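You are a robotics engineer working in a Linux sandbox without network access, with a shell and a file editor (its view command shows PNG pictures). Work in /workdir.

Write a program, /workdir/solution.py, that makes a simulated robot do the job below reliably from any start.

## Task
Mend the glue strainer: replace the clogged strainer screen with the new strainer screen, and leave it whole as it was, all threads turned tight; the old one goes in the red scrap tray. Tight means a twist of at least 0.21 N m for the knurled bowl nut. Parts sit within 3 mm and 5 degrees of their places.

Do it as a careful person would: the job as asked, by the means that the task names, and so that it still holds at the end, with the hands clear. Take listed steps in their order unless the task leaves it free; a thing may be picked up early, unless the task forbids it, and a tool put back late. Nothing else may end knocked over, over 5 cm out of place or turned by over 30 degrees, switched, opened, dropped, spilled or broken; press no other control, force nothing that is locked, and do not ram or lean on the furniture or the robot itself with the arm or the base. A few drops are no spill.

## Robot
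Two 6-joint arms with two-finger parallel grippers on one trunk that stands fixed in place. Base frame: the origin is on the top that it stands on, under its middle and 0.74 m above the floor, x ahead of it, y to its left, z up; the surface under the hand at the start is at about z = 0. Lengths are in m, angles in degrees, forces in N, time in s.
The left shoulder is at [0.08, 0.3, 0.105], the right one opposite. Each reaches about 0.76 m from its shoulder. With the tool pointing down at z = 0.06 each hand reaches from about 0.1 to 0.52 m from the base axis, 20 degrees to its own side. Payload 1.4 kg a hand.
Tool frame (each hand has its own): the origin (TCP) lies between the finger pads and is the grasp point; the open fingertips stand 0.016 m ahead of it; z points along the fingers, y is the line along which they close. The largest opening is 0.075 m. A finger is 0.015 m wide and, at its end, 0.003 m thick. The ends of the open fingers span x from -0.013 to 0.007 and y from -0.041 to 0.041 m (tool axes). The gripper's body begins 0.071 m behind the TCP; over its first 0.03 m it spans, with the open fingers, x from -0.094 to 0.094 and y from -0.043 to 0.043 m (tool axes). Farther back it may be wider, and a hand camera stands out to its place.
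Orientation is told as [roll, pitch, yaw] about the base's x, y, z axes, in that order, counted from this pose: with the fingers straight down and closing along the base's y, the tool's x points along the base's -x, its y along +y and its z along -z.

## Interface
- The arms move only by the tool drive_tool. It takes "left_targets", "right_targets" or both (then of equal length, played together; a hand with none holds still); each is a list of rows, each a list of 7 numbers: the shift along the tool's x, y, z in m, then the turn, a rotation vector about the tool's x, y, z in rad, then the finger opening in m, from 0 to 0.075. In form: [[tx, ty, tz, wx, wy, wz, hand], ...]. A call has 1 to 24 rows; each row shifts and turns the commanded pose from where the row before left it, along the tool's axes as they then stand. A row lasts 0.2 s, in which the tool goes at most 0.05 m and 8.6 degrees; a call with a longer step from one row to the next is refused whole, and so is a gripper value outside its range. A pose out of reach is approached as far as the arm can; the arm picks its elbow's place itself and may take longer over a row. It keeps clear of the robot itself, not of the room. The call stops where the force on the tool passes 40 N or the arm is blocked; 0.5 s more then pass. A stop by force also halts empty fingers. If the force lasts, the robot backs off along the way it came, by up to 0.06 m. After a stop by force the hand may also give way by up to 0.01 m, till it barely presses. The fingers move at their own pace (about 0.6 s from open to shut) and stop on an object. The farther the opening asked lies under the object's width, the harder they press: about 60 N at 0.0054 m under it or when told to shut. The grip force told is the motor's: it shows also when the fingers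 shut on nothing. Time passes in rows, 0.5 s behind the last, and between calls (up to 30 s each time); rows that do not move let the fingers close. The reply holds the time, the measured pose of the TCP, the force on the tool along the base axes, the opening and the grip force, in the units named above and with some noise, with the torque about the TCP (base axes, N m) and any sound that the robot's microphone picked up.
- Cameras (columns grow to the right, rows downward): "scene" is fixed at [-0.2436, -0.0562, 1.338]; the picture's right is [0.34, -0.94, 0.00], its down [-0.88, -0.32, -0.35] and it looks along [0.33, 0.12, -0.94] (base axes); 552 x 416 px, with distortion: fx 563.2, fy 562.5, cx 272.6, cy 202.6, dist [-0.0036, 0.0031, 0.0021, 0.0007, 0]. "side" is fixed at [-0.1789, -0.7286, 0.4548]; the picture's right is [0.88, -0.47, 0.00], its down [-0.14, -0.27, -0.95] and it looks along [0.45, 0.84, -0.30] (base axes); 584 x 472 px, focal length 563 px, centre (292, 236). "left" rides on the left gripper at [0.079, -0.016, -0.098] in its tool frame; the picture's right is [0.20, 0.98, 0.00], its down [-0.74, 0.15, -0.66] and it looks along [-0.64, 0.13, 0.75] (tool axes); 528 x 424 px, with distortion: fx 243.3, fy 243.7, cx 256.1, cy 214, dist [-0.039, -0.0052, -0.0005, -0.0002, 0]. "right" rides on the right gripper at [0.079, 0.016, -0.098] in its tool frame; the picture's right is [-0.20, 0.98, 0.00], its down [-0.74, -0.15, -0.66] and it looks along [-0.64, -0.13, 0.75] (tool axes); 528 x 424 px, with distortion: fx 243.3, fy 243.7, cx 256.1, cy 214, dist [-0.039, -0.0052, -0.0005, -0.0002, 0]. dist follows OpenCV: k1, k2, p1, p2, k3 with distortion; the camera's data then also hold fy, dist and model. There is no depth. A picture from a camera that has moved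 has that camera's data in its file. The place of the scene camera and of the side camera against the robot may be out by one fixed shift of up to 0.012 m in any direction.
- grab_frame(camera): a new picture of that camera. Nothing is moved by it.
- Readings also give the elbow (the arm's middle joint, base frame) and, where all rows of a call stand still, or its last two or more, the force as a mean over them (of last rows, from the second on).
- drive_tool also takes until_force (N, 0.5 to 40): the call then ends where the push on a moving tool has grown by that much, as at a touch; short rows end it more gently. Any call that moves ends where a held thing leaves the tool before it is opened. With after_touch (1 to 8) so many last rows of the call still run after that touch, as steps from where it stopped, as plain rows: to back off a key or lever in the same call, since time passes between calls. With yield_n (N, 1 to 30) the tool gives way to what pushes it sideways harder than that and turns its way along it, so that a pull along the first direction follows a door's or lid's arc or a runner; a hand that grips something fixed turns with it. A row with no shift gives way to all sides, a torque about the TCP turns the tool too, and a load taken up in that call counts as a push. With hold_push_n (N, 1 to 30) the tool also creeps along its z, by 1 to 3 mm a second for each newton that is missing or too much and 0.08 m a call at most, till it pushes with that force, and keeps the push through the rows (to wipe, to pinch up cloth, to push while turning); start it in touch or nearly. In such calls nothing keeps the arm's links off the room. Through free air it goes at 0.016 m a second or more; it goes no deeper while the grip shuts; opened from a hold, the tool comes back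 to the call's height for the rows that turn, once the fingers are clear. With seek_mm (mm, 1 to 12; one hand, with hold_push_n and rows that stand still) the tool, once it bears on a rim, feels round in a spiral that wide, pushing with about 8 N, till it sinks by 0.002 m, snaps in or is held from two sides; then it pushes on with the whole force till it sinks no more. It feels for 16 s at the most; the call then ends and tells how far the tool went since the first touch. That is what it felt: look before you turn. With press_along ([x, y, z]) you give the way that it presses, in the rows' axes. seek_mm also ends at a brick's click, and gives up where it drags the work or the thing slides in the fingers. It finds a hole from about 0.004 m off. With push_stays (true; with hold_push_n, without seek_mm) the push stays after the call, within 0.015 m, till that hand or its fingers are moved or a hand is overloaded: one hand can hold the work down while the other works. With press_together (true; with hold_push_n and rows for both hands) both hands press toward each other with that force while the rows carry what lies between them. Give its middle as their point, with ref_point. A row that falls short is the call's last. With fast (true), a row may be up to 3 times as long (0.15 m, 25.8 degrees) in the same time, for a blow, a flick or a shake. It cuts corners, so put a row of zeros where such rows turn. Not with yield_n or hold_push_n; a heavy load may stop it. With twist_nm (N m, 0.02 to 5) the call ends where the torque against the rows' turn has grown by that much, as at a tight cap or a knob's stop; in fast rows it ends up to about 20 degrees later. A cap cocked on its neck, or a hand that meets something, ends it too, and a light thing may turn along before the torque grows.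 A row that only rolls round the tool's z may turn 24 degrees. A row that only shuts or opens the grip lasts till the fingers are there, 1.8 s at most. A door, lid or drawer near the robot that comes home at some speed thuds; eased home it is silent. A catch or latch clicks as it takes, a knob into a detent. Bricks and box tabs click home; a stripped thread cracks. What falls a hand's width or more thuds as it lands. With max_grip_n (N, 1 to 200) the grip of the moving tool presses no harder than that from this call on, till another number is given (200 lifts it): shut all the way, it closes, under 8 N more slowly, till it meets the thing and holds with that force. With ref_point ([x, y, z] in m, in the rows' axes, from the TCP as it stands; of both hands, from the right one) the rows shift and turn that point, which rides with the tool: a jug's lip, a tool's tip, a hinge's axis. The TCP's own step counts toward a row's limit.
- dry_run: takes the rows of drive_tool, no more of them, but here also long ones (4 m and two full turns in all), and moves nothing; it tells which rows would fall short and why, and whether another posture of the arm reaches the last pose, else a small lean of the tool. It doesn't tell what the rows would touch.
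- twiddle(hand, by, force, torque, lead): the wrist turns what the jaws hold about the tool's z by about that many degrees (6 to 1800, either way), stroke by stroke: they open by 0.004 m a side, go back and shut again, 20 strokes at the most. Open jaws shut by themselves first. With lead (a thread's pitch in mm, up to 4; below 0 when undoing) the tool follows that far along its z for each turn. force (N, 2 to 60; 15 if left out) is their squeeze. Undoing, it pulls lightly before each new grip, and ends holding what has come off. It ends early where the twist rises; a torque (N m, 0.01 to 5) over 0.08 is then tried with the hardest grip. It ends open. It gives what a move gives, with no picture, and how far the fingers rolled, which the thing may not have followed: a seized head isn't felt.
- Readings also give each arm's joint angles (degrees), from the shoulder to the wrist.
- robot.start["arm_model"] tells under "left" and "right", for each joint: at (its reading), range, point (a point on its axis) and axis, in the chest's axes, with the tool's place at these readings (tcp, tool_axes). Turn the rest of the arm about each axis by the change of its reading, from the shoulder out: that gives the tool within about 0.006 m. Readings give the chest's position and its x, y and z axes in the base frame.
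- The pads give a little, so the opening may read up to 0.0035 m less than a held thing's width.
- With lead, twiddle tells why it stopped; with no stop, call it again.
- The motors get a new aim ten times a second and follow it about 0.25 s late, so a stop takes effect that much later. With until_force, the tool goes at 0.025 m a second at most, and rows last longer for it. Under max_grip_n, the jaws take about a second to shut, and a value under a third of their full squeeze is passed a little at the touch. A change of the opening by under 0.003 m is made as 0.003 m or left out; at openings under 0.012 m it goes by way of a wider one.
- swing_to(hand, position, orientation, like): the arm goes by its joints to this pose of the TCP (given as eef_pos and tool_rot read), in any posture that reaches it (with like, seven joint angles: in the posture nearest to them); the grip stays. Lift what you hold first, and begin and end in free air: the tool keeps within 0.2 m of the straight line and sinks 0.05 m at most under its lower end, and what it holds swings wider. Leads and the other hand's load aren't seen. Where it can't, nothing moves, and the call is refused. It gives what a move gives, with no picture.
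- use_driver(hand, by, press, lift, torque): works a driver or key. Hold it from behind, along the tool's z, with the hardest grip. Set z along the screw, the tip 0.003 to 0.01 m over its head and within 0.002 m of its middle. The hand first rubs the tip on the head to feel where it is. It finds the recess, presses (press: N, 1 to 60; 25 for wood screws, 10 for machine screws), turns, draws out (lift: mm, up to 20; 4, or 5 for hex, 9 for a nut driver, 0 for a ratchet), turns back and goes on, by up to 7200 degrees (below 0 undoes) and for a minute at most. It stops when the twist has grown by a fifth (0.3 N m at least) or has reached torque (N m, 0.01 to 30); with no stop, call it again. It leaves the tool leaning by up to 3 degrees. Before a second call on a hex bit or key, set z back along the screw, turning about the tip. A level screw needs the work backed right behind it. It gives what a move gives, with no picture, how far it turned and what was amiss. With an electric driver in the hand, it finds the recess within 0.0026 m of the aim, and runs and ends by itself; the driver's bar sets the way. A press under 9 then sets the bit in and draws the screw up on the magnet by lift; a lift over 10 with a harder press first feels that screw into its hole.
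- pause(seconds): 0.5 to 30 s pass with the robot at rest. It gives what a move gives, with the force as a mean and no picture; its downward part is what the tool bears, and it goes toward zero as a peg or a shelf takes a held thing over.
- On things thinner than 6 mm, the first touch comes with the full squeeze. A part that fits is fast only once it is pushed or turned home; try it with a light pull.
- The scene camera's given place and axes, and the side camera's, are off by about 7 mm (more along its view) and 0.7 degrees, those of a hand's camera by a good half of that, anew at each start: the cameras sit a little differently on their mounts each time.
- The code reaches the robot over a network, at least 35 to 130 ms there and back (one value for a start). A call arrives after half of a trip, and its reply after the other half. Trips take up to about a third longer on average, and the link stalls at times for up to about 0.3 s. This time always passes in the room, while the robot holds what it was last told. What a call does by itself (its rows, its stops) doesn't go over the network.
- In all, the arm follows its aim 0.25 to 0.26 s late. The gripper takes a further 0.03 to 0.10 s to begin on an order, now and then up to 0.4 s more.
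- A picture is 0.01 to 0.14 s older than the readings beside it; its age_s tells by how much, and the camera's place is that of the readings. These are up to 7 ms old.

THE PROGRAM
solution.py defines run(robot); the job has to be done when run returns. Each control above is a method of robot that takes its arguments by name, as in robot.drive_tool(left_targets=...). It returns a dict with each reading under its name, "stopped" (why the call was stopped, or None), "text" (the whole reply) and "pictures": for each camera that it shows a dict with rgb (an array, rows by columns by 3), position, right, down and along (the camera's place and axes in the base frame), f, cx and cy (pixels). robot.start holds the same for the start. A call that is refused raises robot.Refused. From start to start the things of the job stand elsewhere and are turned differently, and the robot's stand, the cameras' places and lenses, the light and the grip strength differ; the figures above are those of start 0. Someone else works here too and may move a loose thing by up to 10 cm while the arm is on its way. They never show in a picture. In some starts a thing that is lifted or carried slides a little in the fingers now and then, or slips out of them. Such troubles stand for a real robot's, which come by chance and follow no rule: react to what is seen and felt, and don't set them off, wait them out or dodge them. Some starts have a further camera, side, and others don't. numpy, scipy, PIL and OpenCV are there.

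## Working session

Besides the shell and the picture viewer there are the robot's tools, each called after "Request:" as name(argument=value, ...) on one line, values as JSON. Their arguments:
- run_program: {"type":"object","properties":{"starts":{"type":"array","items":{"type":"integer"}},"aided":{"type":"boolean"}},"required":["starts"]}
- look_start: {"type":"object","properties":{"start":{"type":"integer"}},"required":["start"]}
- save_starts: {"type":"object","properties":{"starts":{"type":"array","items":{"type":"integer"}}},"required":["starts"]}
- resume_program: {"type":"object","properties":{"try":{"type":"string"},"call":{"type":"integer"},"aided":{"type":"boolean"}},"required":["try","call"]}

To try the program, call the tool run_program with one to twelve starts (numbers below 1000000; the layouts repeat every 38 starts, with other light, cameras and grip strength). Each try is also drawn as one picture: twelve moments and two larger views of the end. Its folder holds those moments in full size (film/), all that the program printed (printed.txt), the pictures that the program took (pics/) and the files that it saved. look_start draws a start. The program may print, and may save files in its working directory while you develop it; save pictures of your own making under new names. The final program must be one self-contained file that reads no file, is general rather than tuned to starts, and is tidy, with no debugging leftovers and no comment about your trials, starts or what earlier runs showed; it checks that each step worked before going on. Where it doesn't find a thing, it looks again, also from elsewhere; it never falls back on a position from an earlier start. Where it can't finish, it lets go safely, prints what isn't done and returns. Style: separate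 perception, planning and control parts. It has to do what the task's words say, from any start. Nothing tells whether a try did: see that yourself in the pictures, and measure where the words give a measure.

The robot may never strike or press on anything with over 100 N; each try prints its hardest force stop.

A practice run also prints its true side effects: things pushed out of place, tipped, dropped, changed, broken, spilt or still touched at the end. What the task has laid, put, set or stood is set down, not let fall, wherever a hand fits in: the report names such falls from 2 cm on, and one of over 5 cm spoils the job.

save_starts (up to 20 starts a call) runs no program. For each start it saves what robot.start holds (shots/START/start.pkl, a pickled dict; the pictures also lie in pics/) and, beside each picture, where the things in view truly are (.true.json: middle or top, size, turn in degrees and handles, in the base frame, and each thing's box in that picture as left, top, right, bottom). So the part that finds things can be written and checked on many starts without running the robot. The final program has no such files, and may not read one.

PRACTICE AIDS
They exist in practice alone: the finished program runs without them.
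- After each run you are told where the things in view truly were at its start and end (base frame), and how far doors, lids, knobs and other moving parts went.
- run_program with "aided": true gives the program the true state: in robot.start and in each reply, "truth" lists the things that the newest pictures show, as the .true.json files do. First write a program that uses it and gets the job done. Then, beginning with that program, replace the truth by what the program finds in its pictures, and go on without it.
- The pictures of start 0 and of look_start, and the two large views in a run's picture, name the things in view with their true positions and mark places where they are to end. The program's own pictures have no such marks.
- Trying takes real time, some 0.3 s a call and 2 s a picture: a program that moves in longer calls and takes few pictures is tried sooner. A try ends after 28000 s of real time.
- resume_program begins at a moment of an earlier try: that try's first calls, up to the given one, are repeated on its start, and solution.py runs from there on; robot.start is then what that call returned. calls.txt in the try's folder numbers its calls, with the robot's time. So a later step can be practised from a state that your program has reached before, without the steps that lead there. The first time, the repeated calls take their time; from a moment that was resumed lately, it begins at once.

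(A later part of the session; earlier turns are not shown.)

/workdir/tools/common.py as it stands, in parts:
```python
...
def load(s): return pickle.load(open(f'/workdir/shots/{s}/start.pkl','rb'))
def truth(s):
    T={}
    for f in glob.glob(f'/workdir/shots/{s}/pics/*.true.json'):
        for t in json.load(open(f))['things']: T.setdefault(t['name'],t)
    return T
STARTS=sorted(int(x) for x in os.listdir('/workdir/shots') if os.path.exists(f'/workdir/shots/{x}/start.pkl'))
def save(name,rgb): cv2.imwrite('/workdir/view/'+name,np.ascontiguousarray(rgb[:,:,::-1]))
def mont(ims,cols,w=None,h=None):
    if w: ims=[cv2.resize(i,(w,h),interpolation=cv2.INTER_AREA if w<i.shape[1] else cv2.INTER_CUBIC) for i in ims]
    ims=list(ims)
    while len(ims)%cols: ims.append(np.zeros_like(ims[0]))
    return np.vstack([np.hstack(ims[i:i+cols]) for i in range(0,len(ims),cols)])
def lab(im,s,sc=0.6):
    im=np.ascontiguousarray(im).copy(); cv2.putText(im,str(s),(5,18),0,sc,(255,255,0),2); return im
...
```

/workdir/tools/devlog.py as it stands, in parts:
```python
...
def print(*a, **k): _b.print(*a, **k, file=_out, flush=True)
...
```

```bash
cd /workdir && cat src/20_vision.py src/21_things.py
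```

```text
# ======================================================================================
# Perception
# ======================================================================================

# A tint is a direction in log(red, green, blue) in which a thing stands out.
TINTS = {"blue": (-1, 0, 1), "not blue": (1, 0, -1), "red": (1, -1, 0), "brass": (0.6, 0.6, -0.9),
         "dark": (-0.4, -0.4, -0.4), "light": (0.4, 0.4, 0.4), "any": (0, 0, 0)}


def ramp(value, low, high):
    return np.clip((value - low) / (high - low), 0, 1)


def blocked(eye, points, solids, grow=0.0):
    """Whether a solid lies between the eye and each point."""
    hidden = np.zeros(points.shape[:-1], bool)
    for solid in solids:
        half = np.add(solid.half, solid.pad + grow)
        start = (eye - place_of(solid.frame)) @ solid.frame[:3, :3]
        span = (points - eye) @ solid.frame[:3, :3]
        span = np.where(np.abs(span) < 1e-9, 1e-9, span)
        ends = (-half - start) / span, (half - start) / span
        enter, leave = np.minimum(*ends).max(-1), np.maximum(*ends).min(-1)
        if solid.round:
            square = (span[..., :2] ** 2).sum(-1)
            middle = -(span[..., :2] @ start[:2]) / square
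            width = middle ** 2 - (start[:2] @ start[:2] - half[0] ** 2) / square
            width = np.sign(width) * np.sqrt(np.abs(width))
            enter, leave = np.maximum(enter, middle - width), np.minimum(leave, middle + width)
        hidden |= (enter < leave) & (enter > 0) & (enter < 1)
    return hidden


class View:
    """A picture, the camera that took it, and maps of its colours and edges."""

    def __init__(self, picture):
        self.given = pose(picture["position"], squared_up([picture[k] for k in ("right", "down", "along")]))
        self.frame = self.given
        self.focal = np.array([picture["f"], picture.get("fy", picture["f"])])
        self.centre = np.array([picture["cx"], picture["cy"]])
        self.dist = picture.get("dist", np.zeros(5))
        self.rgb = cv2.GaussianBlur(np.asarray(picture["rgb"], np.float32), (0, 0), 0.5)
        self.size = np.array(self.rgb.shape[1::-1])
        self.open = np.ones(self.rgb.shape[:2], np.uint8)      # 0 where the hand itself shows
        self.maps = {}

    def eye(self):
        return place_of(self.frame)

    def pixels(self, points):
        """Where points show; far outside the picture if they lie behind or beside the camera."""
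        local = (points - self.eye()) @ self.frame[:3, :3]
        depth = np.maximum(local[..., 2], 1e-6)
        x, y = local[..., 0] / depth, local[..., 1] / depth
        k1, k2, p1, p2, k3 = self.dist
        r2 = np.minimum(x * x + y * y, 3.0)
        gain = 1 + r2 * (k1 + r2 * (k2 + r2 * k3))
        bent = [x * (gain + 2 * p1 * y) + p2 * r2, y * (gain + 2 * p2 * x) + p1 * r2]
        return np.clip(np.stack(bent, -1) * self.focal + self.centre, -1e4, 1e4)

    def at(self, image, pixels):
        """The values of a map at pixels; 0 outside it and on the hand."""
        column, row = np.moveaxis(np.rint(pixels).astype(int), -1, 0)
        inside = (column > 0) & (column < self.size[0] - 1) & (row > 0) & (row < self.size[1] - 1)
        column, row = column * inside, row * inside
        return image[row, column] * (inside & (self.open[row, column] > 0))

    def shows(self, points):
        return self.at(self.open, self.pixels(points)) > 0

    def leave_out(self, corners):
        hull = cv2.convexHull(np.rint(self.pixels(corners)).astype(np.int32))
        cv2.fillConvexPoly(self.open, hull, 0)
        cv2.polylines(self.open, [hull], True, 0, 4)

    def colours_at(self, pixels):
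        pixels = pixels.astype(np.float32)
        return cv2.remap(self.rgb, pixels[..., 0], pixels[..., 1], cv2.INTER_LINEAR,
                         borderMode=cv2.BORDER_REPLICATE)

    def map(self, name):
        """From 0 to 1, how much each pixel has a colour; "level" is its log brightness."""
        if name not in self.maps:
            logs = np.log(self.rgb + 8)
            top = self.pixels(np.mgrid[0:0.5:0.01, -0.4:0.4:0.01, 0:1].reshape(3, -1).T)
            top = top[self.at(self.open, top) > 0]
            grey = np.log(self.colours_at(top[None])[0] + 8) if len(top) > 100 else logs.reshape(-1, 3)
            level = logs.mean(-1)
            red, green, blue = np.moveaxis(logs - np.median(grey - grey.mean(1, keepdims=True), 0), -1, 0)
            self.maps.update(level=level, red=ramp(red - green, 0.4, 0.7), blue=ramp(blue - red, 0.15, 0.5),
                             brass=ramp(green - blue, 0.2, 0.5) * ramp(red - green, -0.05, 0.05),
                             plain=1 - ramp(np.ptp([red, green, blue], axis=0), 0.15, 0.4))
        return self.maps[name]

    def edges(self, blur):
        """Complex map: the strength of edges, from 0 to 1, at twice the angle of their normal."""
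        if blur not in self.maps:
            logs = cv2.GaussianBlur(np.log(self.rgb + 20), (0, 0), 0.7)
            dx, dy = (cv2.Sobel(logs, -1, *order, scale=1 / 8) for order in ((1, 0), (0, 1)))
            xx, yy, xy = (cv2.GaussianBlur(m.mean(-1), (0, 0), blur) for m in (dx * dx, dy * dy, dx * dy))
            self.maps[blur] = (xx - yy + 2j * xy) / (xx + yy + 0.015 ** 2 / blur)
        return self.maps[blur]


@dataclass
class Outline:
    """Points on the edges of a thing, as seen from one or many eyes."""
    points: np.ndarray      # (..., n, 3)
    along: np.ndarray       # the edge's direction
    inward: np.ndarray      # toward the side that has the tint
    tint: np.ndarray
    weight: np.ndarray      # (..., n, 1); 0 where the edge is not to be seen

    @staticmethod
    def of(points, along, inward, tint, weight=1.0):
        *vectors, weight = np.broadcast_arrays(points, along, inward, np.array(TINTS[tint], float),
                                               np.asarray(weight, float)[..., None])
        return Outline(*vectors, weight[..., :1])

    @staticmethod
    def join(pieces):
        lead = np.broadcast_shapes(*(piece.points.shape[:-2] for piece in pieces))
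        return Outline(*(np.concatenate([np.broadcast_to(a, lead + a.shape[-2:]) for a in arrays], -2)
                         for arrays in zip(*(vars(piece).values() for piece in pieces))))

    def moved(self, frame):
        axes = np.swapaxes(frame[..., :3, :3], -1, -2)
        return Outline(carry(frame, self.points), self.along @ axes, self.inward @ axes, self.tint, self.weight)

    def behind(self, solids, eye, grow=1.5 * MM):
        """The outline without what the solids hide."""
        seen = ~blocked(eye, self.points, solids, grow)
        return Outline(self.points, self.along, self.inward, self.tint, self.weight * seen[..., None])


def segment(start, end, inward, count, tint, weight=1.0):
    start, end = np.asarray(start, float)[..., None, :], np.asarray(end, float)[..., None, :]
    points = start + (end - start) * ((np.arange(count)[:, None] + 1) / (count + 1))
    return Outline.of(points, unit(end - start), np.asarray(inward, float)[..., None, :], tint,
                      np.asarray(weight)[..., None])


def arc(radius, height, middle, half, count, tint, weight=1.0):
    """Part of a level circle about the z axis, reaching `half` to either side of the angle `middle`."""
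    angles = np.asarray(middle)[..., None] + np.multiply.outer(half, (2 * np.arange(count) + 1) / count - 1)
    outward = np.stack([np.cos(angles), np.sin(angles), 0 * angles], -1)
    return Outline.of(radius * outward + height * UP, np.cross(UP, outward), -outward, tint,
                      np.asarray(weight)[..., None])


def facing(eye, radius):
    """The direction of the eye from the z axis, and half the angle of a cylinder that it sees."""
    away = np.maximum(np.hypot(eye[..., 0], eye[..., 1]), radius)
    return np.arctan2(eye[..., 1], eye[..., 0]), np.arccos(radius / away)


def flanks(eye, radius, bottom, top, count, tint):
    """The two lines that bound an upright cylinder."""
    middle, half = facing(eye, radius)
    lines = []
    for angle in (middle - half, middle + half):
        outward = np.stack([np.cos(angle), np.sin(angle), 0 * angle], -1)
        foot = radius * outward
        lines.append(segment(foot + bottom * UP, foot + top * UP, -outward, count, tint, half > 0.3))
    return Outline.join(lines)


def drum_outline(eye, radius, bottom, top, count, tint):
    """The silhouette of an upright cylinder, from above."""
    middle, half = facing(eye, radius)
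    return Outline.join([arc(radius, top, middle + np.pi, np.pi - half, count, tint),
                         arc(radius, bottom, middle, half, count * 2 // 3, tint, half > 0.3),
                         flanks(eye, radius, bottom, top, int(count * (top - bottom) / radius / 7) + 1, tint)])


def box_outline(eye, half_x, half_y, bottom, top, count, tint):
    """The silhouette of a level box from above, without its upright edges."""
    pieces = []
    for x, y in ((1, 0), (0, 1), (-1, 0), (0, -1)):
        outward = np.array([x, y, 0.0])
        middle, side = outward * [half_x, half_y, 0], np.array([-y * half_x, x * half_y, 0])
        middle = middle + np.where((eye - middle) @ outward > 0, bottom, top)[..., None] * UP
        pieces.append(segment(middle - side, middle + side, -outward, count, tint))
    return Outline.join(pieces)


def likeness(view, outline, blur):
    """From about 0 to 1, how well the picture's edges run along outlines (..., n)."""
    pixels = view.pixels(outline.points)
    along = view.pixels(outline.points + 0.2 * MM * outline.along) - pixels
    along = along[..., 0] + 1j * along[..., 1]
    agreement = -(view.at(view.edges(blur), pixels) * np.conj(along) ** 2).real / (np.abs(along) ** 2 + 1e-12)
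    weight = outline.weight[..., 0]
    return (agreement * weight).sum(-1) / np.maximum(weight.sum(-1), 1)


def trace(view, outline, reach):
    """Look across an outline, `reach` pixels either way, for the edges it stands for.

    Returns the pixels found, the normals there, their weights, and which points were in sight.
    """
    pixels = view.pixels(outline.points)
    along = unit(view.pixels(outline.points + 0.1 * MM * outline.along) - pixels)
    normals = np.stack([-along[:, 1], along[:, 0]], 1)
    inward = view.pixels(outline.points + 0.1 * MM * outline.inward) - pixels
    normals *= np.where((normals * inward).sum(1) < 0, -1, 1)[:, None]
    shifts = np.arange(-reach - 1.5, reach + 1.6, 0.25)
    colours = view.colours_at(pixels[:, None] + shifts[:, None] * normals[:, None])
    strength = np.linalg.norm(colours[:, 9:-3] - colours[:, 3:-9], axis=-1)
    logs = np.log(colours + 8)
    tinted = ((logs[:, 12:] - logs[:, :-12]) * outline.tint[:, None]).sum(-1)
    strength *= np.where(outline.tint.any(1)[:, None], ramp(tinted, 0, 0.2), 1)
    shifts = shifts[6:-6]
    peaks = strength == ndimage.maximum_filter1d(strength, 5, axis=1)
    peaks[:, [0, -1]] = False
    merit = peaks * np.sqrt(strength) * np.exp(-(shifts / reach) ** 2)
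    best = merit.argmax(1)
    in_sight = (view.at(view.open, pixels) > 0) & (outline.weight[:, 0] > 0)
    found = ramp((strength * peaks)[np.arange(len(best)), best], 4, 12) * in_sight
    return pixels + shifts[best, None] * normals, normals, found * outline.weight[:, 0], in_sight


@dataclass
class Fit:
    """A thing's pose as fitted to the edges in one picture."""
    frame: np.ndarray
    rates: np.ndarray       # |rates @ nudge - misses| is how badly a nudged pose fits the edges alone
    misses: np.ndarray
    in_sight: float         # share of the outline that could be seen
    matched: float          # share of that which lies on an edge


EDGE_NOISE = 0.7    # pixels


def fit_outline(view, outline_from, start, spread, reaches, hiders=()):
    """Move a thing from `start` till its outline lies on the picture's edges.

    outline_from(eye) gives the outline in the thing's own frame; `spread` holds the
    standard deviations, or the covariance, of the nudge that may be needed.
    """
    stiffness = np.linalg.inv(np.diag(np.square(spread)) if np.ndim(spread) == 1 else spread)
    step, probes = np.zeros(6), np.vstack([np.zeros(6), 1e-6 * np.eye(6)])
    for reach in reaches:
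        frame = nudge(start, step)
        outline = outline_from(carry(inverse(frame), view.eye()[None])[0])
        found, normals, weight, in_sight = trace(view, outline.moved(frame).behind(hiders, view.eye()), reach)
        for _ in range(4):
            frame = nudge(start, step)
            off = ((found - view.pixels(carry(nudge(frame, probes), outline.points))) * normals).sum(-1)
            trust = np.sqrt(weight / (1 + (off[0] / max(reach / 4, 0.5)) ** 2)) / max(reach / 4, EDGE_NOISE)
            rates, misses = (off[0] - off[1:]).T / 1e-6 * trust[:, None], off[0] * trust
            step += np.linalg.solve(rates.T @ rates + stiffness, rates.T @ misses - stiffness @ step)
    basis, rates = np.linalg.qr(rates)
    on_edge = (weight > 0.3 * outline.weight[:, 0]) & (np.abs(off[0]) < 1)
    return Fit(frame, rates, basis.T @ misses, in_sight.sum() / max((outline.weight > 0).sum(), 1),
               on_edge.sum() / max(in_sight.sum(), 1))


# ---- what the things look like

G = dict(px=44.6, py=59.3, ph=5.0, bx=35.5, by=50.6, bz=9.0, br=4.2, kx=34, ky=36, kz=41, fr=6.2, fz=23.5, fy=71.5,
         ro=31, ri=28.5, rz=48, sr=12.5, sz=49, st=4.0, sh=3.3, tip=145, tr=3.2,
         nr=15.3, nb=5.5, nt=18, nh=4, cr=12, cb=0, br2=27, bt=82)


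def g(*names):
    return [G[n] * MM for n in names]


def foot_outline(eye, count=24):
    """The strainer's blue plate, the block on it and the two brass fittings."""
    pieces = [box_outline(eye, *g("px", "py"), 0, *g("ph"), count, "blue"),
              box_outline(eye, *g("kx", "ky", "ph", "kz"), count // 2, "not blue")]
    for side in (-1, 1):
        frame = pose((0, 0, *g("fz")), turn([-side * np.pi / 2, 0, 0]))
        local = carry(inverse(frame), eye[..., None, :])[..., 0, :]
        middle, half = facing(local, *g("fr"))
        beyond = local[..., 2] > G["fy"] * MM
        pieces += [flanks(local, *g("fr"), 48 * MM, *g("fy"), count // 4, "brass").moved(frame),
                   arc(*g("fr", "fy"), middle + np.pi * beyond, 1.0, count // 5, "brass").moved(frame)]
    return pieces


def part_outline(part, eye, count=36):
    """A part on its own: its silhouette, the near rim of its top and its hole."""
    tint = part.tint if part.tint in TINTS else "any"
    radius, bottom, top, hole = part.radius, 0, part.height, part.hole
    if part.name == "nut":
        radius, bottom, top, hole = g("nr", "nb", "nt", "nh")
    middle, half = facing(eye, radius)
    pieces = [drum_outline(eye, radius, bottom, top, count, tint),
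              arc(radius, top, middle, half, count // 2, "any", 0.5 * (half > 0.3))]
    if part.tint != "pale" and not part.on_stud or part.name == "nut":
        pieces.append(arc(hole, top, middle, np.pi, int(count * hole / radius) + 2,
                          "dark" if part.tint in ("mesh", "brass") else "any"))
    return Outline.join(pieces)


def strainer_outline(eye, stack):
    """The strainer with the given parts on its stud."""
    plate, block, *fittings = foot_outline(eye)
    above = [STUD] + [part.solid().moved(pose(part.seat * UP)) for part in stack]
    body, pipes, ring = STRAINER_BODY[1:]
    pieces = [plate.behind([body, pipes, ring] + above, eye), block.behind([pipes, ring] + above, eye)]
    pieces += [piece.behind([body, ring] + above, eye) for piece in fittings]
    for x, y in ((1, 1), (1, -1), (-1, 1), (-1, -1)):
        at = np.array([x * G["bx"], y * G["by"], 0]) * MM
        bolt = drum_outline(eye - at, *g("br", "ph", "bz"), 6, "not blue").moved(pose(at))
        pieces.append(bolt.behind([body, pipes, ring] + above, eye))
    names = [part.name for part in stack]
    if "nut" in names:
        nut = stack[-1]
        pieces.append(part_outline(nut, eye - nut.seat * UP).moved(pose(nut.seat * UP)))
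    else:
        foot = max([0.056] + [part.seat + part.height + 0.003 for part in stack])
        if foot < 0.120:
            pieces.append(flanks(eye, *g("sh"), foot, 0.124, int((0.124 - foot) / 0.004), "any"))
        pieces.append(flanks(eye, *g("st"), max(foot, 0.130), 0.143, 6, "any"))
        pieces.append(arc(*g("tr", "tip"), facing(eye, STUD_RADIUS)[0] + np.pi, 1.0, 6, "any"))
    if "bowl" not in names:
        far = facing(eye, STUD_RADIUS)[0] + np.pi
        pieces.append(arc(*g("ri", "rz"), far, 1.3, 16, "dark", 0.5).behind(above, eye))
    return Outline.join(pieces)


# The outlines of the right hand's fingers as its camera sees them, each from the outer edge of
# its root over the tip to the inner edge, in mm from the finger's face. The left hand mirrors them.
FINGER_EDGES = {-1: [(5.0, -23.8, -63.7), (7.7, -20.9, -49.9), (7.5, -6.1, -14.0), (7.3, -1.7, 13.0),
                     (4.8, -0.5, 15.8), (-6.3, 0.0, 14.5), (-53.8, -2.9, -36.3)],
                1: [(6.0, 24.4, -61.7), (6.2, 24.4, -53.8), (6.9, 6.5, -12.7), (7.5, 1.5, 12.9),
                    (4.7, -0.1, 16.1), (-8.3, -0.7, 12.7), (-61.3, 2.8, -46.5)]}


def finger_corners(side, opening):
    mirror = [1, -1 if side == "left" else 1, 1]
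    return [(np.array(edge) * MM + [0, sign * opening / 2, 0]) * mirror for sign, edge in FINGER_EDGES.items()]


def fingers_outline(side, opening):
    pieces = []
    for corners in finger_corners(side, opening):
        middle = corners[[1, 2, 5, 6]].mean(0)
        pieces += [segment(a, b, unit(middle - (a + b) / 2), count, "dark")
                   for a, b, count in zip(corners, corners[1:], (3, 12, 8, 2, 3, 14))]
    return Outline.join(pieces)
```

```bash
cd /workdir && cat src/22_model.py src/30_planning.py src/40_control.py
```

```text
# ---- where an arm truly is

class ArmModel:
    """How an arm truly stands, and where its camera sits, given what its motors read.

    The unknowns are fitted to pictures of the arm's own fingers and of the strainer, whose
    place is fitted along with them.
    """
    OFFSET, SAG, MOUNT, STRAINER = slice(0, 6), slice(6, 12), slice(12, 18), slice(18, 21)
    UNEXPLAINED = np.array([0.4 * MM] * 3 + [0.15 * DEG] * 3)

    def __init__(self, start, side):
        self.side, self.chain = side, Chain(start, side)
        self.mount = inverse(self.chain.tool) @ View(start["pictures"][side]).given
        self.expected = np.zeros(21)
        self.spread = np.r_[[2 * DEG] * 6, [0.001, 0.05, 0.05, 0.1, 0.001, 0.001], [4 * MM] * 3, [0.4 * DEG] * 3, 1, 1, 1]
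        self.values, self.covariance = self.expected.copy(), np.diag(self.spread ** 2)
        self.sightings = []

    def expect_strainer(self, frame, within):
        self.expected[self.STRAINER] = self.values[self.STRAINER] = *place_of(frame)[:2], yaw_of(frame)
        self.spread[self.STRAINER] = within, within, within / 0.1
        self.refit()

    def strainer(self, values=None):
        values = self.values if values is None else values
        return level_pose(*np.moveaxis(values[..., self.STRAINER], -1, 0))

    def error(self, q, values):
        return values[..., self.OFFSET] + values[..., self.SAG] * self.chain.levers(q)

    def true_joints(self, read):
        return read + self.error(read, self.values)

    def read_joints(self, q):
        return q - self.error(q - self.error(q, self.values), self.values)

    def true_mount(self, values=None):
        return nudge(self.mount, (self.values if values is None else values)[..., self.MOUNT])

    def camera(self, read, values=None):
        values = self.values if values is None else values
        return self.chain.forward(read + self.error(read, values)) @ self.true_mount(values)

    def predict(self, read, values):
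        """The camera's pose from the strainer at these readings, or from the tool if there are none."""
        if read is None:
            return self.true_mount(values)
        return inverse(self.strainer(values)) @ self.camera(read, values)

    def shift(self, read, frame, believed, values):
        """The nudge from a fitted frame to where the unknowns put the thing, for a camera at `believed`."""
        return step_between(frame, believed @ inverse(self.predict(read, values)))

    def trials(self):
        return self.values + np.vstack([np.zeros(21), 1e-6 * np.eye(21)])

    def doubt(self, read, frame, believed):
        """The covariance of the pose in which the strainer, or the tool, will show."""
        shifts = self.shift(read, frame, believed, self.trials())
        rates = (shifts[1:] - shifts[0]).T / 1e-6
        return rates @ self.covariance @ rates.T + np.diag(self.UNEXPLAINED ** 2) * 4

    def note(self, read, fit, believed):
        """Learn from a fit of the strainer, or of the fingers if `read` is None."""
        loose = fit.rates * self.UNEXPLAINED * (0.3 if read is None else 1)
        soften = np.linalg.inv(np.linalg.cholesky(np.eye(6) + loose @ loose.T))
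        self.sightings.append((read, fit.frame, believed, soften @ fit.rates, soften @ fit.misses))
        self.refit()

    def refit(self):
        for _ in range(3):
            trials = self.trials()
            rows = [(trials - self.expected) / self.spread]
            for read, frame, believed, rates, misses in self.sightings:
                off = self.shift(read, frame, believed, trials) @ rates.T - misses
                rows.append(off / np.sqrt(1 + off[0] @ off[0] / 25))
            off = np.hstack(rows)
            rates = (off[1:] - off[0]).T / 1e-6
            self.covariance = np.linalg.inv(rates.T @ rates)
            self.values = self.values - self.covariance @ rates.T @ off[0]


# ======================================================================================
# Planning
# ======================================================================================

GRIP_POINT = np.array([0, 0, 0.011])    # the place in the tool frame that goes on a part's axis
JOINT_MARGIN = 2.5 * DEG


def tool_axes(heading, pitch):
    """Fingers down, leaning by `pitch` toward `heading` and closing level across it."""
    heading, pitch = np.broadcast_arrays(heading, pitch)
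    return turn(heading[..., None] * UP) @ turn(pitch[..., None] * [0, -1, 0]) @ FINGERS_DOWN


def grip_of(part, pitch):
    """The pose of a part in the tool frame when it is gripped with this lean."""
    lowest = (FINGER_TIP - GRIP_POINT[2]) * np.cos(pitch) + 7 * MM * np.abs(np.sin(pitch))
    axes = tool_axes(0.0, pitch)
    return inverse(pose(np.multiply.outer(part.reach + lowest, UP) - axes @ GRIP_POINT, axes))


def tool_for(place, heading, in_hand):
    """Tool poses that hold a part upright with its underside at `place`."""
    return level_pose(place[..., 0], place[..., 1], heading, place[..., 2]) @ inverse(in_hand)


class Space:
    """Where one arm is free to be, with a given opening and load, among given solids."""

    def __init__(self, model, solids, opening, load=np.empty((0, 4))):
        self.model, self.chain, self.solids = model, model.chain, solids
        self.hand = np.vstack([hand_spheres(model.side, opening), load])
        self.radii = np.r_[self.hand[:, 3], 0.045, 0.042, 0.045, 0.045, 0.045, 0.055]

    def solve(self, tools, seed=None):
        """Joint angles for true tool poses; NaN where a joint would be near its end."""
        q = self.chain.solve(tools, seed)
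        read = self.model.read_joints(np.nan_to_num(q))
        inside = (read > self.chain.low + JOINT_MARGIN) & (read < self.chain.high - JOINT_MARGIN)
        q[~inside.all(-1)] = np.nan
        return q

    def gaps(self, q):
        """Clearance of postures (n, 6) to the arm itself, the top and each solid: (n, 2 + solids)."""
        tool, points, _ = self.chain.skeleton(q)
        elbow, wrist = points[:, 2], points[:, 3]
        arm = [points[:, 4], wrist] + [elbow + (wrist - elbow) * u + 0.025 * UP for u in (0.75, 0.5, 0.25)]
        centres = np.concatenate([carry(tool, self.hand[:, :3]), np.stack(arm + [elbow], 1)], 1)
        hand, own = centres[:, :len(self.hand)], []
        for start, end, radius in [(points[:, 0] * [1, 1, 0], points[:, 0], 0.048),
                                   (points[:, 0], points[:, 1], 0.048), (points[:, 1], elbow, 0.038)]:
            span, offsets = (end - start)[:, None], hand - start[:, None]
            along = np.clip((offsets * span).sum(-1) / (span ** 2).sum(-1), 0, 1)
            own.append(np.linalg.norm(offsets - along[..., None] * span, axis=-1) - radius - self.hand[:, 3])
        columns = [np.min(own, (0, 2)), (centres[..., 2] - self.radii).min(1)]
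        columns += [(solid.distance(centres) - self.radii).min(1) for solid in self.solids]
        return np.stack(columns, 1)

    def clearance(self, tools, with_top=False):
        """The least clearance along each run of tool poses (..., m, 4, 4); -1 if out of reach."""
        q = self.solve(tools).reshape((-1,) + tools.shape[-3:-2] + (6,))
        reachable = np.isfinite(q).all((1, 2))
        result = np.full(len(q), -1.0)
        if reachable.any():
            gaps = self.gaps(q[reachable].reshape(-1, 6))
            gaps = gaps if with_top else np.delete(gaps, 1, axis=1)
            result[reachable] = gaps.reshape(reachable.sum(), -1).min(1)
        return result.reshape(tools.shape[:-3])

    def is_free(self, start, end, margin):
        """Whether the straight way between two postures keeps the margin, or what its ends keep."""
        u = np.linspace(0, 1, int(np.abs(end - start).max() / (2 * DEG)) + 3)[:, None]
        gaps = self.gaps(start + (end - start) * u)
        first, last = np.minimum(gaps[0], margin), np.minimum(gaps[-1], margin)
        needed = np.minimum(first + (margin - first) * u, last + (margin - last) * (1 - u))
        return bool((gaps >= needed - 1.5 * MM).all())

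    def stations(self, start, end, margin, count, random):
        """Free postures above and between two postures, to travel by."""
        u = random.choice([0.0, 1.0, 0.25, 0.5, 0.75], (count, 1), p=[0.3, 0.3, 0.1, 0.2, 0.1])
        steps = random.normal(size=(count, 6)) * [0.08, 0.08, 0.08, 0.1, 0.1, 0.6]
        steps[:, 2] = np.abs(steps[:, 2])
        steps *= random.uniform(0.2, 1.2, (count, 1))
        q = start + (end - start) * u
        tools = nudge(self.chain.forward(q), steps)
        outward = np.cross(unit(place_of(tools) - [*self.chain.base, 0]), UP)
        tools = nudge(tools, np.c_[np.zeros((count, 3)), outward * steps[:, 2:3] * 3])
        q = self.solve(tools, q)
        q = q[np.isfinite(q).all(1)]
        return q[self.gaps(q).min(1) >= margin] if len(q) else q

    def search(self, nodes, margin, neighbours):
        """The shortest free way from nodes[0] to nodes[1] over the others, or None."""
        lengths = np.linalg.norm((nodes[:, None] - nodes) * [1.2, 1, 1, 0.7, 0.7, 0.4], axis=-1)
        near = lengths.argsort(1).argsort(1) <= neighbours
        lengths = np.where(near | near.T, lengths + 0.05, 0)
        checked = set()
        for _ in range(400):
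            cost, before = dijkstra(lengths, indices=1, return_predecessors=True)
            if np.isinf(cost[0]):
                return None
            path = [0]
            while path[-1] != 1:
                path.append(before[path[-1]])
            for a, b in set(zip(path, path[1:])) - checked:
                if self.is_free(nodes[a], nodes[b], margin):
                    checked.add((a, b))
                else:
                    lengths[a, b] = lengths[b, a] = 0
            if checked.issuperset(zip(path, path[1:])):
                return nodes[path]
        return None

    def route(self, start, end, margin):
        """Postures that lead from start to end with the margin kept, or None."""
        if self.is_free(start, end, margin):
            return np.array([start, end])
        random = np.random.default_rng(0)
        for count, neighbours in ((200, 20), (800, 12), (1500, 30)):
            stations = self.stations(start, end, margin, count, random)
            path = self.search(np.vstack([start, end, stations]), margin, neighbours)
            if path is not None:
                return self.search(np.vstack([start, end, path[1:-1]]), margin, len(path))
        return None


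# ======================================================================================
# Control
# ======================================================================================

ROWS_PER_CALL = 24


class Arm:
    """Moves one arm. Poses given and returned are true ones, as far as its model knows."""

    def __init__(self, robot, model):
        self.robot, self.model, self.side, self.chain = robot, model, model.side, model.chain
        self.reading = robot.start
        self.aim = self.read_pose()         # the commanded pose, as the motors see it
        self.jaws = FULL_OPENING            # the commanded opening
        self.load, self.in_hand = None, None

    def read(self, name):
        return np.array(self.reading[f"{self.side}_{name}"])

    def opening(self):
        return float(self.read("opening"))

    def read_pose(self):
        axes = Rotation.from_euler("xyz", self.read("tool_rot"), degrees=True).as_matrix()
        return pose(self.read("eef_pos"), axes @ FINGERS_DOWN)

    def read_joints(self, read_pose=None):
        rough = self.read("joint angles")[Chain.JOINTS] * DEG
        q = self.chain.solve(self.read_pose() if read_pose is None else read_pose, rough)
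        return q if np.isfinite(q).all() else rough

    def joints(self):
        return self.model.true_joints(self.read_joints())

    def tool(self):
        return self.chain.forward(self.joints())

    def take_up(self, reading):
        """Note readings that came by another call; an arm left to itself sinks a little."""
        self.reading = reading
        if np.abs(step_between(self.aim, self.read_pose())[:3]).max() > 5 * MM and self.load is None:
            self.aim = self.read_pose()

    def aims_for(self, tools):
        """What the motors have to read for the tool to be truly at these poses."""
        q = self.chain.solve(tools, self.joints())
        if not np.isfinite(q).all():
            raise Trouble("a pose is out of reach")
        return self.chain.forward(self.model.read_joints(q))

    def rows_to(self, aims):
        """Rows that lead through the aims, and where they end once they are rounded."""
        rows, here = [], self.aim
        for aim in aims:
            change = inverse(here) @ aim
            step = np.round(np.r_[place_of(change), turn_vector(change[:3, :3])], 4)
            rows.append([*step.tolist(), self.jaws])
            here = here @ pose(step[:3], turn(step[3:]))
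        return rows, here

    def fell_short(self):
        return any("out of reach" in name for name in self.reading)

    def drive(self, aims, **options):
        """Send the motors through the aims. Returns whether they went all the way."""
        for first in range(0, len(aims), ROWS_PER_CALL):
            rows, end = self.rows_to(aims[first:first + ROWS_PER_CALL])
            self.reading = self.robot.drive_tool(**{f"{self.side}_targets": rows}, **options)
            if self.reading["stopped"] or self.fell_short():
                self.aim = self.read_pose()
                return False
            self.aim = end
        return True

    def follow(self, postures):
        """Travel through free air along a route of joint angles."""
        fine = np.vstack([np.linspace(a, b, 60) for a, b in zip(postures, postures[1:])])
        aims = self.chain.forward(self.model.read_joints(fine))
        steps = step_between(aims[:-1], aims[1:])
        rows = np.max([np.linalg.norm(steps[:, :3], axis=1) / 0.025,
                       np.linalg.norm(steps[:, 3:], axis=1) / (6 * DEG),
                       np.abs(np.diff(fine, axis=0)).max(1) / (7 * DEG)], 0)
        clock = np.r_[0, np.cumsum(rows)]
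        ticks = np.linspace(0, clock[-1], int(clock[-1]) + 2)[1:]
        q = np.stack([np.interp(ticks, clock, angles) for angles in fine.T], 1)
        return self.drive(self.chain.forward(self.model.read_joints(q)))

    def slide(self, tool, pace=0.015, **options):
        """Go straight to a pose, by at most `pace` a row."""
        step = step_between(self.aim, self.aims_for(tool))
        count = int(max(np.linalg.norm(step[:3]) / pace, np.linalg.norm(step[3:]) / (6 * DEG))) + 1
        return self.drive(nudge(self.aim, np.outer(np.arange(1, count + 1) / count, step)), **options)

    def trim(self, tool, gain=1.0):
        """Add to the command what the soft joints still lack of a pose."""
        self.drive([nudge(self.aim, gain * step_between(self.read_pose(), self.aims_for(tool)))])

    def settle(self, tool, within=0.5 * MM, tries=4):
        for _ in range(tries):
            miss = step_between(self.tool(), tool)
            if np.linalg.norm(miss[:3]) < within and np.linalg.norm(miss[3:]) < 0.5 * DEG:
                return
            self.trim(tool)

    def set_jaws(self, opening, force=None):
        self.jaws = round(float(min(opening, FULL_OPENING)), 4)
        self.drive([self.aim], **({"max_grip_n": force} if force else {}))
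```

```bash
cd /workdir && cat tools/common.py tools/devlog.py tools/fake.py tools/vis.py exp9.py exp8.py; cat /tmp/cal.py; ls runs
```

```text
import pickle, json, os, glob, numpy as np, cv2
def load(s): return pickle.load(open(f'/workdir/shots/{s}/start.pkl','rb'))
def truth(s):
    T={}
    for f in glob.glob(f'/workdir/shots/{s}/pics/*.true.json'):
        for t in json.load(open(f))['things']: T.setdefault(t['name'],t)
    return T
STARTS=sorted(int(x) for x in os.listdir('/workdir/shots') if os.path.exists(f'/workdir/shots/{x}/start.pkl'))
def save(name,rgb): cv2.imwrite('/workdir/view/'+name,np.ascontiguousarray(rgb[:,:,::-1]))
def mont(ims,cols,w=None,h=None):
    if w: ims=[cv2.resize(i,(w,h),interpolation=cv2.INTER_AREA if w<i.shape[1] else cv2.INTER_CUBIC) for i in ims]
    ims=list(ims)
    while len(ims)%cols: ims.append(np.zeros_like(ims[0]))
    return np.vstack([np.hstack(ims[i:i+cols]) for i in range(0,len(ims),cols)])
def lab(im,s,sc=0.6):
    im=np.ascontiguousarray(im).copy(); cv2.putText(im,str(s),(5,18),0,sc,(255,255,0),2); return im
def rundir(r): return (glob.glob(f"/workdir/runs/{r}")+sorted(glob.glob(f"/workdir/runs/{r}_*")))[0]
def runlog(r): return pickle.load(open(rundir(r)+"/log.pkl","rb"))
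def pics(L): return [(e[1],e[2],e[3]['pictures'][e[2]],e[3]) for e in L if e[0]=='pic']
def calls(r):
    L=[]
    with open(rundir(r)+'/calls.pkl','rb') as f:
        try:
            while True: L.append(pickle.load(f))
        except EOFError: pass
    return L
def src(*names):
    g={}
    for n in names: 
        f=(glob.glob(f'/workdir/src/{n}*')+glob.glob(f'/workdir/{n}'))[0]; exec(compile(open(f).read(),f,'exec'),g)
    return g


import builtins as _b, pickle as _pk
_out = open('out.txt', 'w')
def print(*a, **k): _b.print(*a, **k, file=_out, flush=True)
class _Rec:
    """Logs every call; can replay the first calls of an earlier log."""
    def __init__(s, robot, replay=None):
        s._r = robot; s.Refused = robot.Refused; s.start = robot.start; s._f = open('calls.pkl', 'wb'); s._replay = []
        if replay:
            L = []
            with open(replay[0], 'rb') as f:
                try:
                    while True: L.append(_pk.load(f))
                except EOFError: pass
            s.start = L[0][2]; s._replay = L[1:replay[1] + 1]
        s.n = 0; s.t = 0; s.truth = {}; s._note(('start', {}, s.start))
    def _note(s, e):
        _pk.dump(e, s._f); s._f.flush()
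        if isinstance(e[2], dict):
            s.t = e[2].get('t', s.t)
            for t in e[2].get('truth', []): s.truth[t['name']] = t
    def __getattr__(s, name):
        def call(**kw):
            s.n += 1
            if s._replay:
                e = s._replay.pop(0); assert e[0] == name, ('replay diverged', s.n, e[0], name); r = e[2]
            else:
                try: r = getattr(s._r, name)(**kw)
                except s.Refused as x: r = str(x)
            s._note((name, kw, r))
            if isinstance(r, str): raise s.Refused(r)
            return r
        return call
import sys; sys.path.insert(0,'/workdir/tools')
from common import *
from scipy.spatial.transform import Rotation
class Fake:
    class Refused(Exception): pass
    def __init__(s,n,g):
        s.g=g; s.start=load(n); s.start['truth']=list(truth(n).values()); s.r=dict(s.start); s.rows=0; s.calls=0
        s.c={h:g['Chain'](s.start,h) for h in('left','right')}; s.q={h:s.c[h].zero.copy() for h in s.c}; s.T={h:s.c[h].forward(s.q[h]) for h in s.c}
    def drive_tool(s,left_targets=None,right_targets=None,**k):
        g=s.g; s.r=dict(s.r); s.calls+=1
        for h,rows in(('left',left_targets),('right',right_targets)):
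            for r in rows or []:
                assert np.linalg.norm(r[:3])<=.05 and (np.linalg.norm(r[3:6])<=.15), r
                s.T[h]=s.T[h]@g['pose'](r[:3],g['turn'](r[3:6])); s.q[h]=s.c[h].solve(s.T[h],s.q[h]); s.r[h+'_opening']=r[6]; s.rows+=1
            s.r[h+'_eef_pos']=s.T[h][:3,3]; s.r[h+'_tool_rot']=Rotation.from_matrix(s.T[h][:3,:3]@g['FINGERS_DOWN']).as_euler('xyz',degrees=True); s.r[h+'_joint angles']=np.insert(np.degrees(s.q[h]),2,0)
        return s.r
    def grab_frame(s,camera): return {'pictures':{}}
if __name__=='__main__':
    import time; os.chdir('/tmp'); 
    for n in map(int,sys.argv[1:]):
        g=src('solution.py'); t=time.time(); f=Fake(n,g); g['run'](f); print(n,time.time()-t,f.rows,f.calls,open('out.txt').read().count('no route'))
import sys; sys.path.insert(0,'/workdir/tools')
from common import *
def draw(view,outlines,sc=2,box=None,im=None):
    if im is None: im=cv2.resize(np.clip(view.rgb,0,255).astype(np.uint8),None,fx=sc,fy=sc,interpolation=cv2.INTER_CUBIC)
    for o in outlines:
        px=view.pixels(o.points); ok=(o.weight[:,0]>0)&(view.at(view.open,px)>0)
        for u in px[ok]: cv2.circle(im,tuple(((u+.5)*sc-.5).round().astype(int).tolist()),1 if sc>2 else 0,(0,255,0),-1)
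    if box is not None:
        x0,y0,w,h=[int(b*sc) for b in box]; im=cv2.copyMakeBorder(im,900,900,900,900,0)[y0+900:y0+900+h,x0+900:x0+900+w]
    return im
def world_solids(T):
    c=T['knurled bowl nut']['centre']; S=level_pose(c[0],c[1]); out=[s.moved(S) for s in STRAINER_BODY+[drum(.028,0,.124),drum(.016,0,.152)]]+MAST
    if 'new strainer screen' in T: out.append(drum(.017,0,.062,*T['new strainer screen']['centre'][:2]))
    t=T['red scrap tray']; out+=[s.moved(level_pose(*t['centre'][:2],t['yaw']*DEG)) for s in TRAY_BODY]
    t=T['leaflet']; F=level_pose(*t['centre'][:2],(t['yaw']+90)*DEG)@pose((-.0965,0,0)); out+=[s.moved(F) for s in LEAFLET_BODY]
    return out,np.array([c[0],c[1],0])
def run(robot):
    np.set_printoptions(suppress=True,precision=1,linewidth=200)
    robot=_Rec(robot); solids,S=world_solids(robot.truth); side='left' if S[1]>0 else 'right'
    A={h:Arm(robot,ArmModel(robot.start,h)) for h in SIDES}; a=A[side]; o=A['right' if side=='left' else 'left']
    sp=Space(a.model,solids+arm_capsules(o.chain,o.joints()),.075); rng=np.random.default_rng(1)
    def go(T):
        q=sp.solve(T); r=sp.route(a.joints(),q,.03)
        if r is None: print('no route'); return
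        ok=a.follow(r); print(len(r),ok,q/DEG,'err',(a.joints()-q)/DEG,'gap',sp.gaps(q[None]).min()*1e3,[v for k,v in a.reading.items() if 'reach' in k],a.reading['stopped']); robot.grab_frame(camera=side)
    az=a.chain.bearing(S)
    go(pose(S+[0,0,.23],tool_axes(az,25*DEG)))
    for op in (.05,.025,.075): a.set_jaws(op); robot.grab_frame(camera=side)
    n=3000; P=S+np.c_[rng.normal(size=(n,2))*rng.choice([.01,.07],(n,1)),rng.uniform(.1,.25,n)]; T=pose(P,tool_axes(a.chain.bearing(P)+rng.uniform(-80,80,n)*DEG,rng.uniform(-5,35,n)*DEG))
    c=carry(inverse(T),np.array([S+[0,0,0],S+[0,0,.15]]))-[.079,0,-.098]; d=unit(c)
    vis=((d@unit(np.array([-.45,0,.9]))>np.cos(36*DEG))&(d@np.array([-.74,0,-.66])<.0+.25)).all(1)&(d[:,0]@np.array([-.74,0,-.66])<-.2)
    T=T[vis]; T=T[sp.clearance(T[:,None],True)>.025][:22]; print(len(T)); Q=sp.solve(T); left=list(range(len(T)))
    while left:
        i=min(left,key=lambda i:np.abs(Q[i]-a.joints()).max()); left.remove(i); go(T[i])
    robot.grab_frame(camera='scene')
def run(robot):
    np.set_printoptions(suppress=True)
    import os
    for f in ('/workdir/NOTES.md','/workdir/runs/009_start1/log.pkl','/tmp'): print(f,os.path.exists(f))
    print(os.getcwd(), os.listdir('.'), list(robot.start.keys()), os.cpu_count())
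    t0=time.process_time(); x=np.random.rand(1000,1000); [np.sin(x) for _ in range(30)]; print('cpu',time.process_time()-t0)
    a=Arm(robot,'left'); xy=np.array([0.17,0.15]); a.open=0.06
    E=rotv([0,0,np.radians(-.9)])@rotv([np.radians(.35),np.radians(2.3),0]); off=np.array([0.001,0.0035,0.002])
    def G(xy,z,tilt=0,tag='',yaw=0,lean=0,**kw): a.go(np.r_[xy,z]+off,E@pose('left',xy,tilt,yaw,lean),tag=tag,**kw)
    def servo(name,goal,n=3):
        for i in range(n):
            c=np.array(tr(a,name,'servo')); d=np.array(goal)-c
            if np.abs(d[:2]).max()<.0006 and abs(d[2])<.003: break
            a.go(a.p+d,tag='servo',still=1)
    try:
        P=np.array([.226,.272])
        G(P,0.17,20,'over'); G(P,0.11,20,'over',still=1); a.pic(tag='pre'); G(P,0.052,20,'at',still=1); a.pic(tag='at')
        a.go(a.p,op=0,tag='shut',max_grip_n=20); tr(a,'new strainer','held')
        G(P,0.21,20,'lift'); G(xy,0.215,20,'over',still=1); servo('new strainer',[.17,.15,.19])
        a.go(a.p+[0,0,-.095],tag='down',step=.015,still=1); servo('new strainer',[.17,.15,.093]); base=a.p.copy()
        for d in ([0,0],[.002,0],[0,.002],[-.004,0],[0,-.004]):
            print('== offset',d); a.go(base+[*d,0],tag='off',still=1); tr(a,'new strainer')
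            a.go(a.p+[0,0,-.026],tag='push',step=.004,still=1); tr(a,'new strainer','push'); a.go(base+[*d,0],tag='back')
        a.go(base,tag='off'); a.go(a.p+[0,0,-.023],tag='push',step=.004,still=1); a.go(a.p,op=.055,tag='open'); tr(a,'new strainer','set')
        G(xy,0.19,20,'up'); P=np.array([.081,.11]); G(P,0.19,12,'carry'); G(P,0.07,0,'pre',still=1); a.pic(tag='pre'); G(P,0.018,0,'at',still=1); a.pic(tag='at')
        a.go(a.p,op=0,tag='shut',max_grip_n=30); tr(a,'retainer','held')
        G(P,0.12,0,'lift'); G(P,0.19,12,'lift'); G(xy,0.19,12,'over'); G(xy,0.168,0,'over',still=1); servo('retainer',[.17,.15,.155]); base=a.p.copy()
        for d in ([0,0],[.0015,0],[0,.0015],[-.003,0],[0,-.003]):
            print('== offset',d); a.go(base+[*d,0],tag='off',still=1); tr(a,'retainer')
            a.go(a.p+[0,0,-.018],tag='push',step=.004,still=1); tr(a,'retainer','push'); a.go(base+[*d,0],tag='back')
        for d in ([.003,0],[0,.004]):
            print('== seek',d); a.go(base+[*d,0],tag='off',still=1); a.go(a.p+[0,0,-.004],tag='near');tr(a,'retainer')
            r=a.drive([[0,0,0,0,0,0,0]]*3,'seek',hold_push_n=8,seek_mm=5); a.show('seek'); print(r['text'][:500]); tr(a,'retainer','seek'); a.sync()
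            a.go(np.r_[a.p[:2],base[2]],tag='back')
    finally: dump()
import sys; sys.path.insert(0,'/workdir/tools')
from vis import *
_g=src('00','10','20','21','22'); globals().update(_g); np.set_printoptions(precision=2,suppress=True,linewidth=200)
def handpics(run):
    C=calls(run); st=C[0][2]; last=st; out=[]
    for n,k,r in C[1:]:
        if n=='drive_tool': last=r
        elif k['camera']!='scene': out.append((k['camera'],r['pictures'][k['camera']],last))
    return st,out
def oldpics(run):
    out=[]
    for e in runlog(run):
        if e[0]=='drive': last=e[5]
        elif e[1] in('cal','bare'): out.append(('left',e[3]['pictures']['left'],last))
    return load(1),out
def fingers(m,v,op,first):
    v.frame=m.true_mount(); o=fingers_outline(m.side,op); start=np.eye(4)
    if first:
        d=np.mgrid[-12:13:1.5,-12:13:1.5,-12:13:1.5].reshape(3,-1).T*MM; s=likeness(v,o.moved(pose(d)),1.5); start=pose(d[s.argmax()])
    f=fit_outline(v,lambda e:o,start,m.doubt(None,start,v.frame),(4,3,2)); m.note(None,f,v.frame); return f
def mask(m,v,op):
    v.frame=m.true_mount()
    for c in finger_corners(m.side,op): v.leave_out(c[[2,3,4,5,6]]); v.leave_out(c[[0,1,2,6]])
def coarse(v,S,stack):
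    eye=carry(inverse(S),v.eye()[None])[0]; o=strainer_outline(eye,stack); o=Outline(*(a[o.weight[:,0]>0] for a in vars(o).values())); low=o.points[:,2]<.06
    sub=lambda k:Outline(*(a[k] for a in vars(o).values()))
    d=np.mgrid[-30:31:3,-30:31:3,-24:25:8,0:1,0:1,-8:9:4].reshape(6,-1).T*[MM,MM,MM,DEG,DEG,DEG]; F=nudge(S,d); s=likeness(v,sub(low).moved(F),1.5); best=[]
    for i in np.argsort(-s)[:6]:
        d=np.mgrid[0:1,0:1,0:1,-9:9.1:.75,-9:9.1:.75,0:1].reshape(6,-1).T*DEG; F2=nudge(F[i],d); s2=likeness(v,sub(~low).moved(F2),1.5)
        f=fit_outline(v,lambda e:strainer_outline(e,stack),F2[s2.argmax()],[.01,.01,.015,.04,.04,.06],(5,4,3,2)); best.append(f)
    return max(best,key=lambda f:f.matched*f.in_sight)
def calib(st,P,S,stack,show=True):
    side=P[0][0]; m=ArmModel(st,side); m.expect_strainer(S,.0003); V=[View(p) for _,p,_ in P]; ops=[r[side+'_opening'] for _,_,r in P]
    out=[fingers(m,View(st['pictures'][side]),.075,True).matched]+[fingers(m,v,op,False).matched for v,op in list(zip(V,ops))[:6]]
    if show: print('fingers',np.array(out),m.values[12:15]*1e3,m.values[15:18]/DEG)
    Q=[m.chain.solve(v.given@inverse(m.mount),np.array(r[side+'_joint angles'])[Chain.JOINTS]*DEG) for v,(_,_,r) in zip(V,P)]
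    for v,op,q in zip(V,ops,Q): mask(m,v,op); v.frame=m.camera(q)
    cs=carry(S,np.array([[x,y,0] for x in(-.06,0,.06) for y in(-.07,0,.07)])); order=sorted(range(len(V)),key=lambda i:-V[i].shows(cs).sum()+3*V[i].eye()[2]*-1); log=[]
    for n,i in enumerate(order):
        v=V[i]; v.frame=m.camera(Q[i]); S=m.strainer()
        f=coarse(v,S,stack) if n<3 else fit_outline(v,lambda e:strainer_outline(e,stack),S,m.doubt(Q[i],S,v.frame),(6,4,3,2))
        if f.matched>.5: m.note(Q[i],f,v.frame)
        log.append((f.in_sight,f.matched))
    if show: print(np.array(log).T[:,:14]); print('dq',m.values[:6]/DEG,'sag',m.values[7:10],m.values[12:15]*1e3,m.values[15:18]/DEG)
    for v,q in zip(V,Q): v.frame=m.camera(q)
    return m,V,Q,ops,order
stack,new=strainer_parts()
for p in stack: p.on_stud=True
def datasets(show=True):
    D=[]
    for s in (0,2,6,12,27):
        st,P=handpics('011_start%d'%s); D.append(calib(st,P,level_pose(*truth(s)['knurled bowl nut']['centre'][:2]),stack,show)+(stack,))
    st,P=oldpics('009'); D.append(calib(st,P,level_pose(.17,.15),[],show)+([],))
    return D
if __name__=='__main__':
    ims=[]
    for m,V,Q,ops,order,stk in datasets():
        v=V[order[2]]; S=m.strainer(); c=v.pixels(place_of(S)+[0,0,.09]); ims.append(draw(v,[strainer_outline(v.eye()-place_of(S),stk).moved(S)],3,(c[0]-90,c[1]-90,180,190)))
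    save('a.png',mont(ims,3))
003_start1
004_start1
004_start10
004_start11
004_start13
004_start2
004_start4
004_start7
004_start9
005_start1
006_start1
007_start1
008_start1
009_start1
010_start1
011_start0
011_start12
011_start2
011_start22
011_start23
011_start27
011_start35
011_start6
```

View /workdir/start0/pics/000_scene.png

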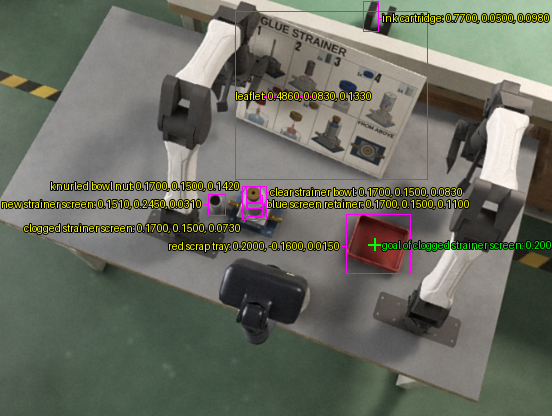

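View /workdir/start0/pics/000_side.png

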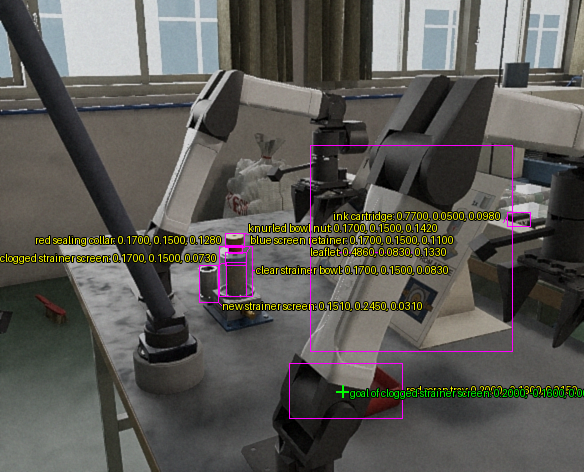

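```bash
cd /workdir && cat > /tmp/m.py <<'E'
import sys; sys.path.insert(0,'/workdir/tools')
from common import *
S=STARTS
for k in range(2):
    ims=[lab(cv2.resize(load(s)['pictures']['scene']['rgb'],(400,300),interpolation=cv2.INTER_AREA),f"{s} {'S' if 'side' in load(s)['pictures'] else ''}") for s in S[k*20:k*20+20]]
    save(f'sc{k}.png',mont(ims,5))
for s in S:
    T=truth(s); f=lambda n:np.round(T[n]['centre'][:2],3).tolist() if n in T else None
    print(s,f('knurled bowl nut'),f('new strainer screen'),f('red scrap tray'),round(T['red scrap tray']['yaw']) if 'red scrap tray' in T else None,f('leaflet'),round(T['leaflet']['yaw']),[k for k in T if k not in ('knurled bowl nut','new strainer screen','red scrap tray','leaflet') and 'strainer' not in k and 'collar' not in k and 'retainer' not in k and T[k]['centre'][0]<.6 and abs(T[k]['centre'][1])<.6])
E
OMP_NUM_THREADS=1 python /tmp/m.py
```

```text
Traceback (most recent call last):
  File "/tmp/m.py", line 9, in <module>
    print(s,f('knurled bowl nut'),f('new strainer screen'),f('red scrap tray'),round(T['red scrap tray']['yaw']) if 'red scrap tray' in T else None,f('leaflet'),round(T['leaflet']['yaw']),[k for k in T if k not in ('knurled bowl nut','new strainer screen','red scrap tray','leaflet') and 'strainer' not in k and 'collar' not in k and 'retainer' not in k and T[k]['centre'][0]<.6 and abs(T[k]['centre'][1])<.6])
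                                                                                                                                                                                                                                                                                                                                                                      ~~~~^^^^^^^^^^
KeyError: 'centre'
```

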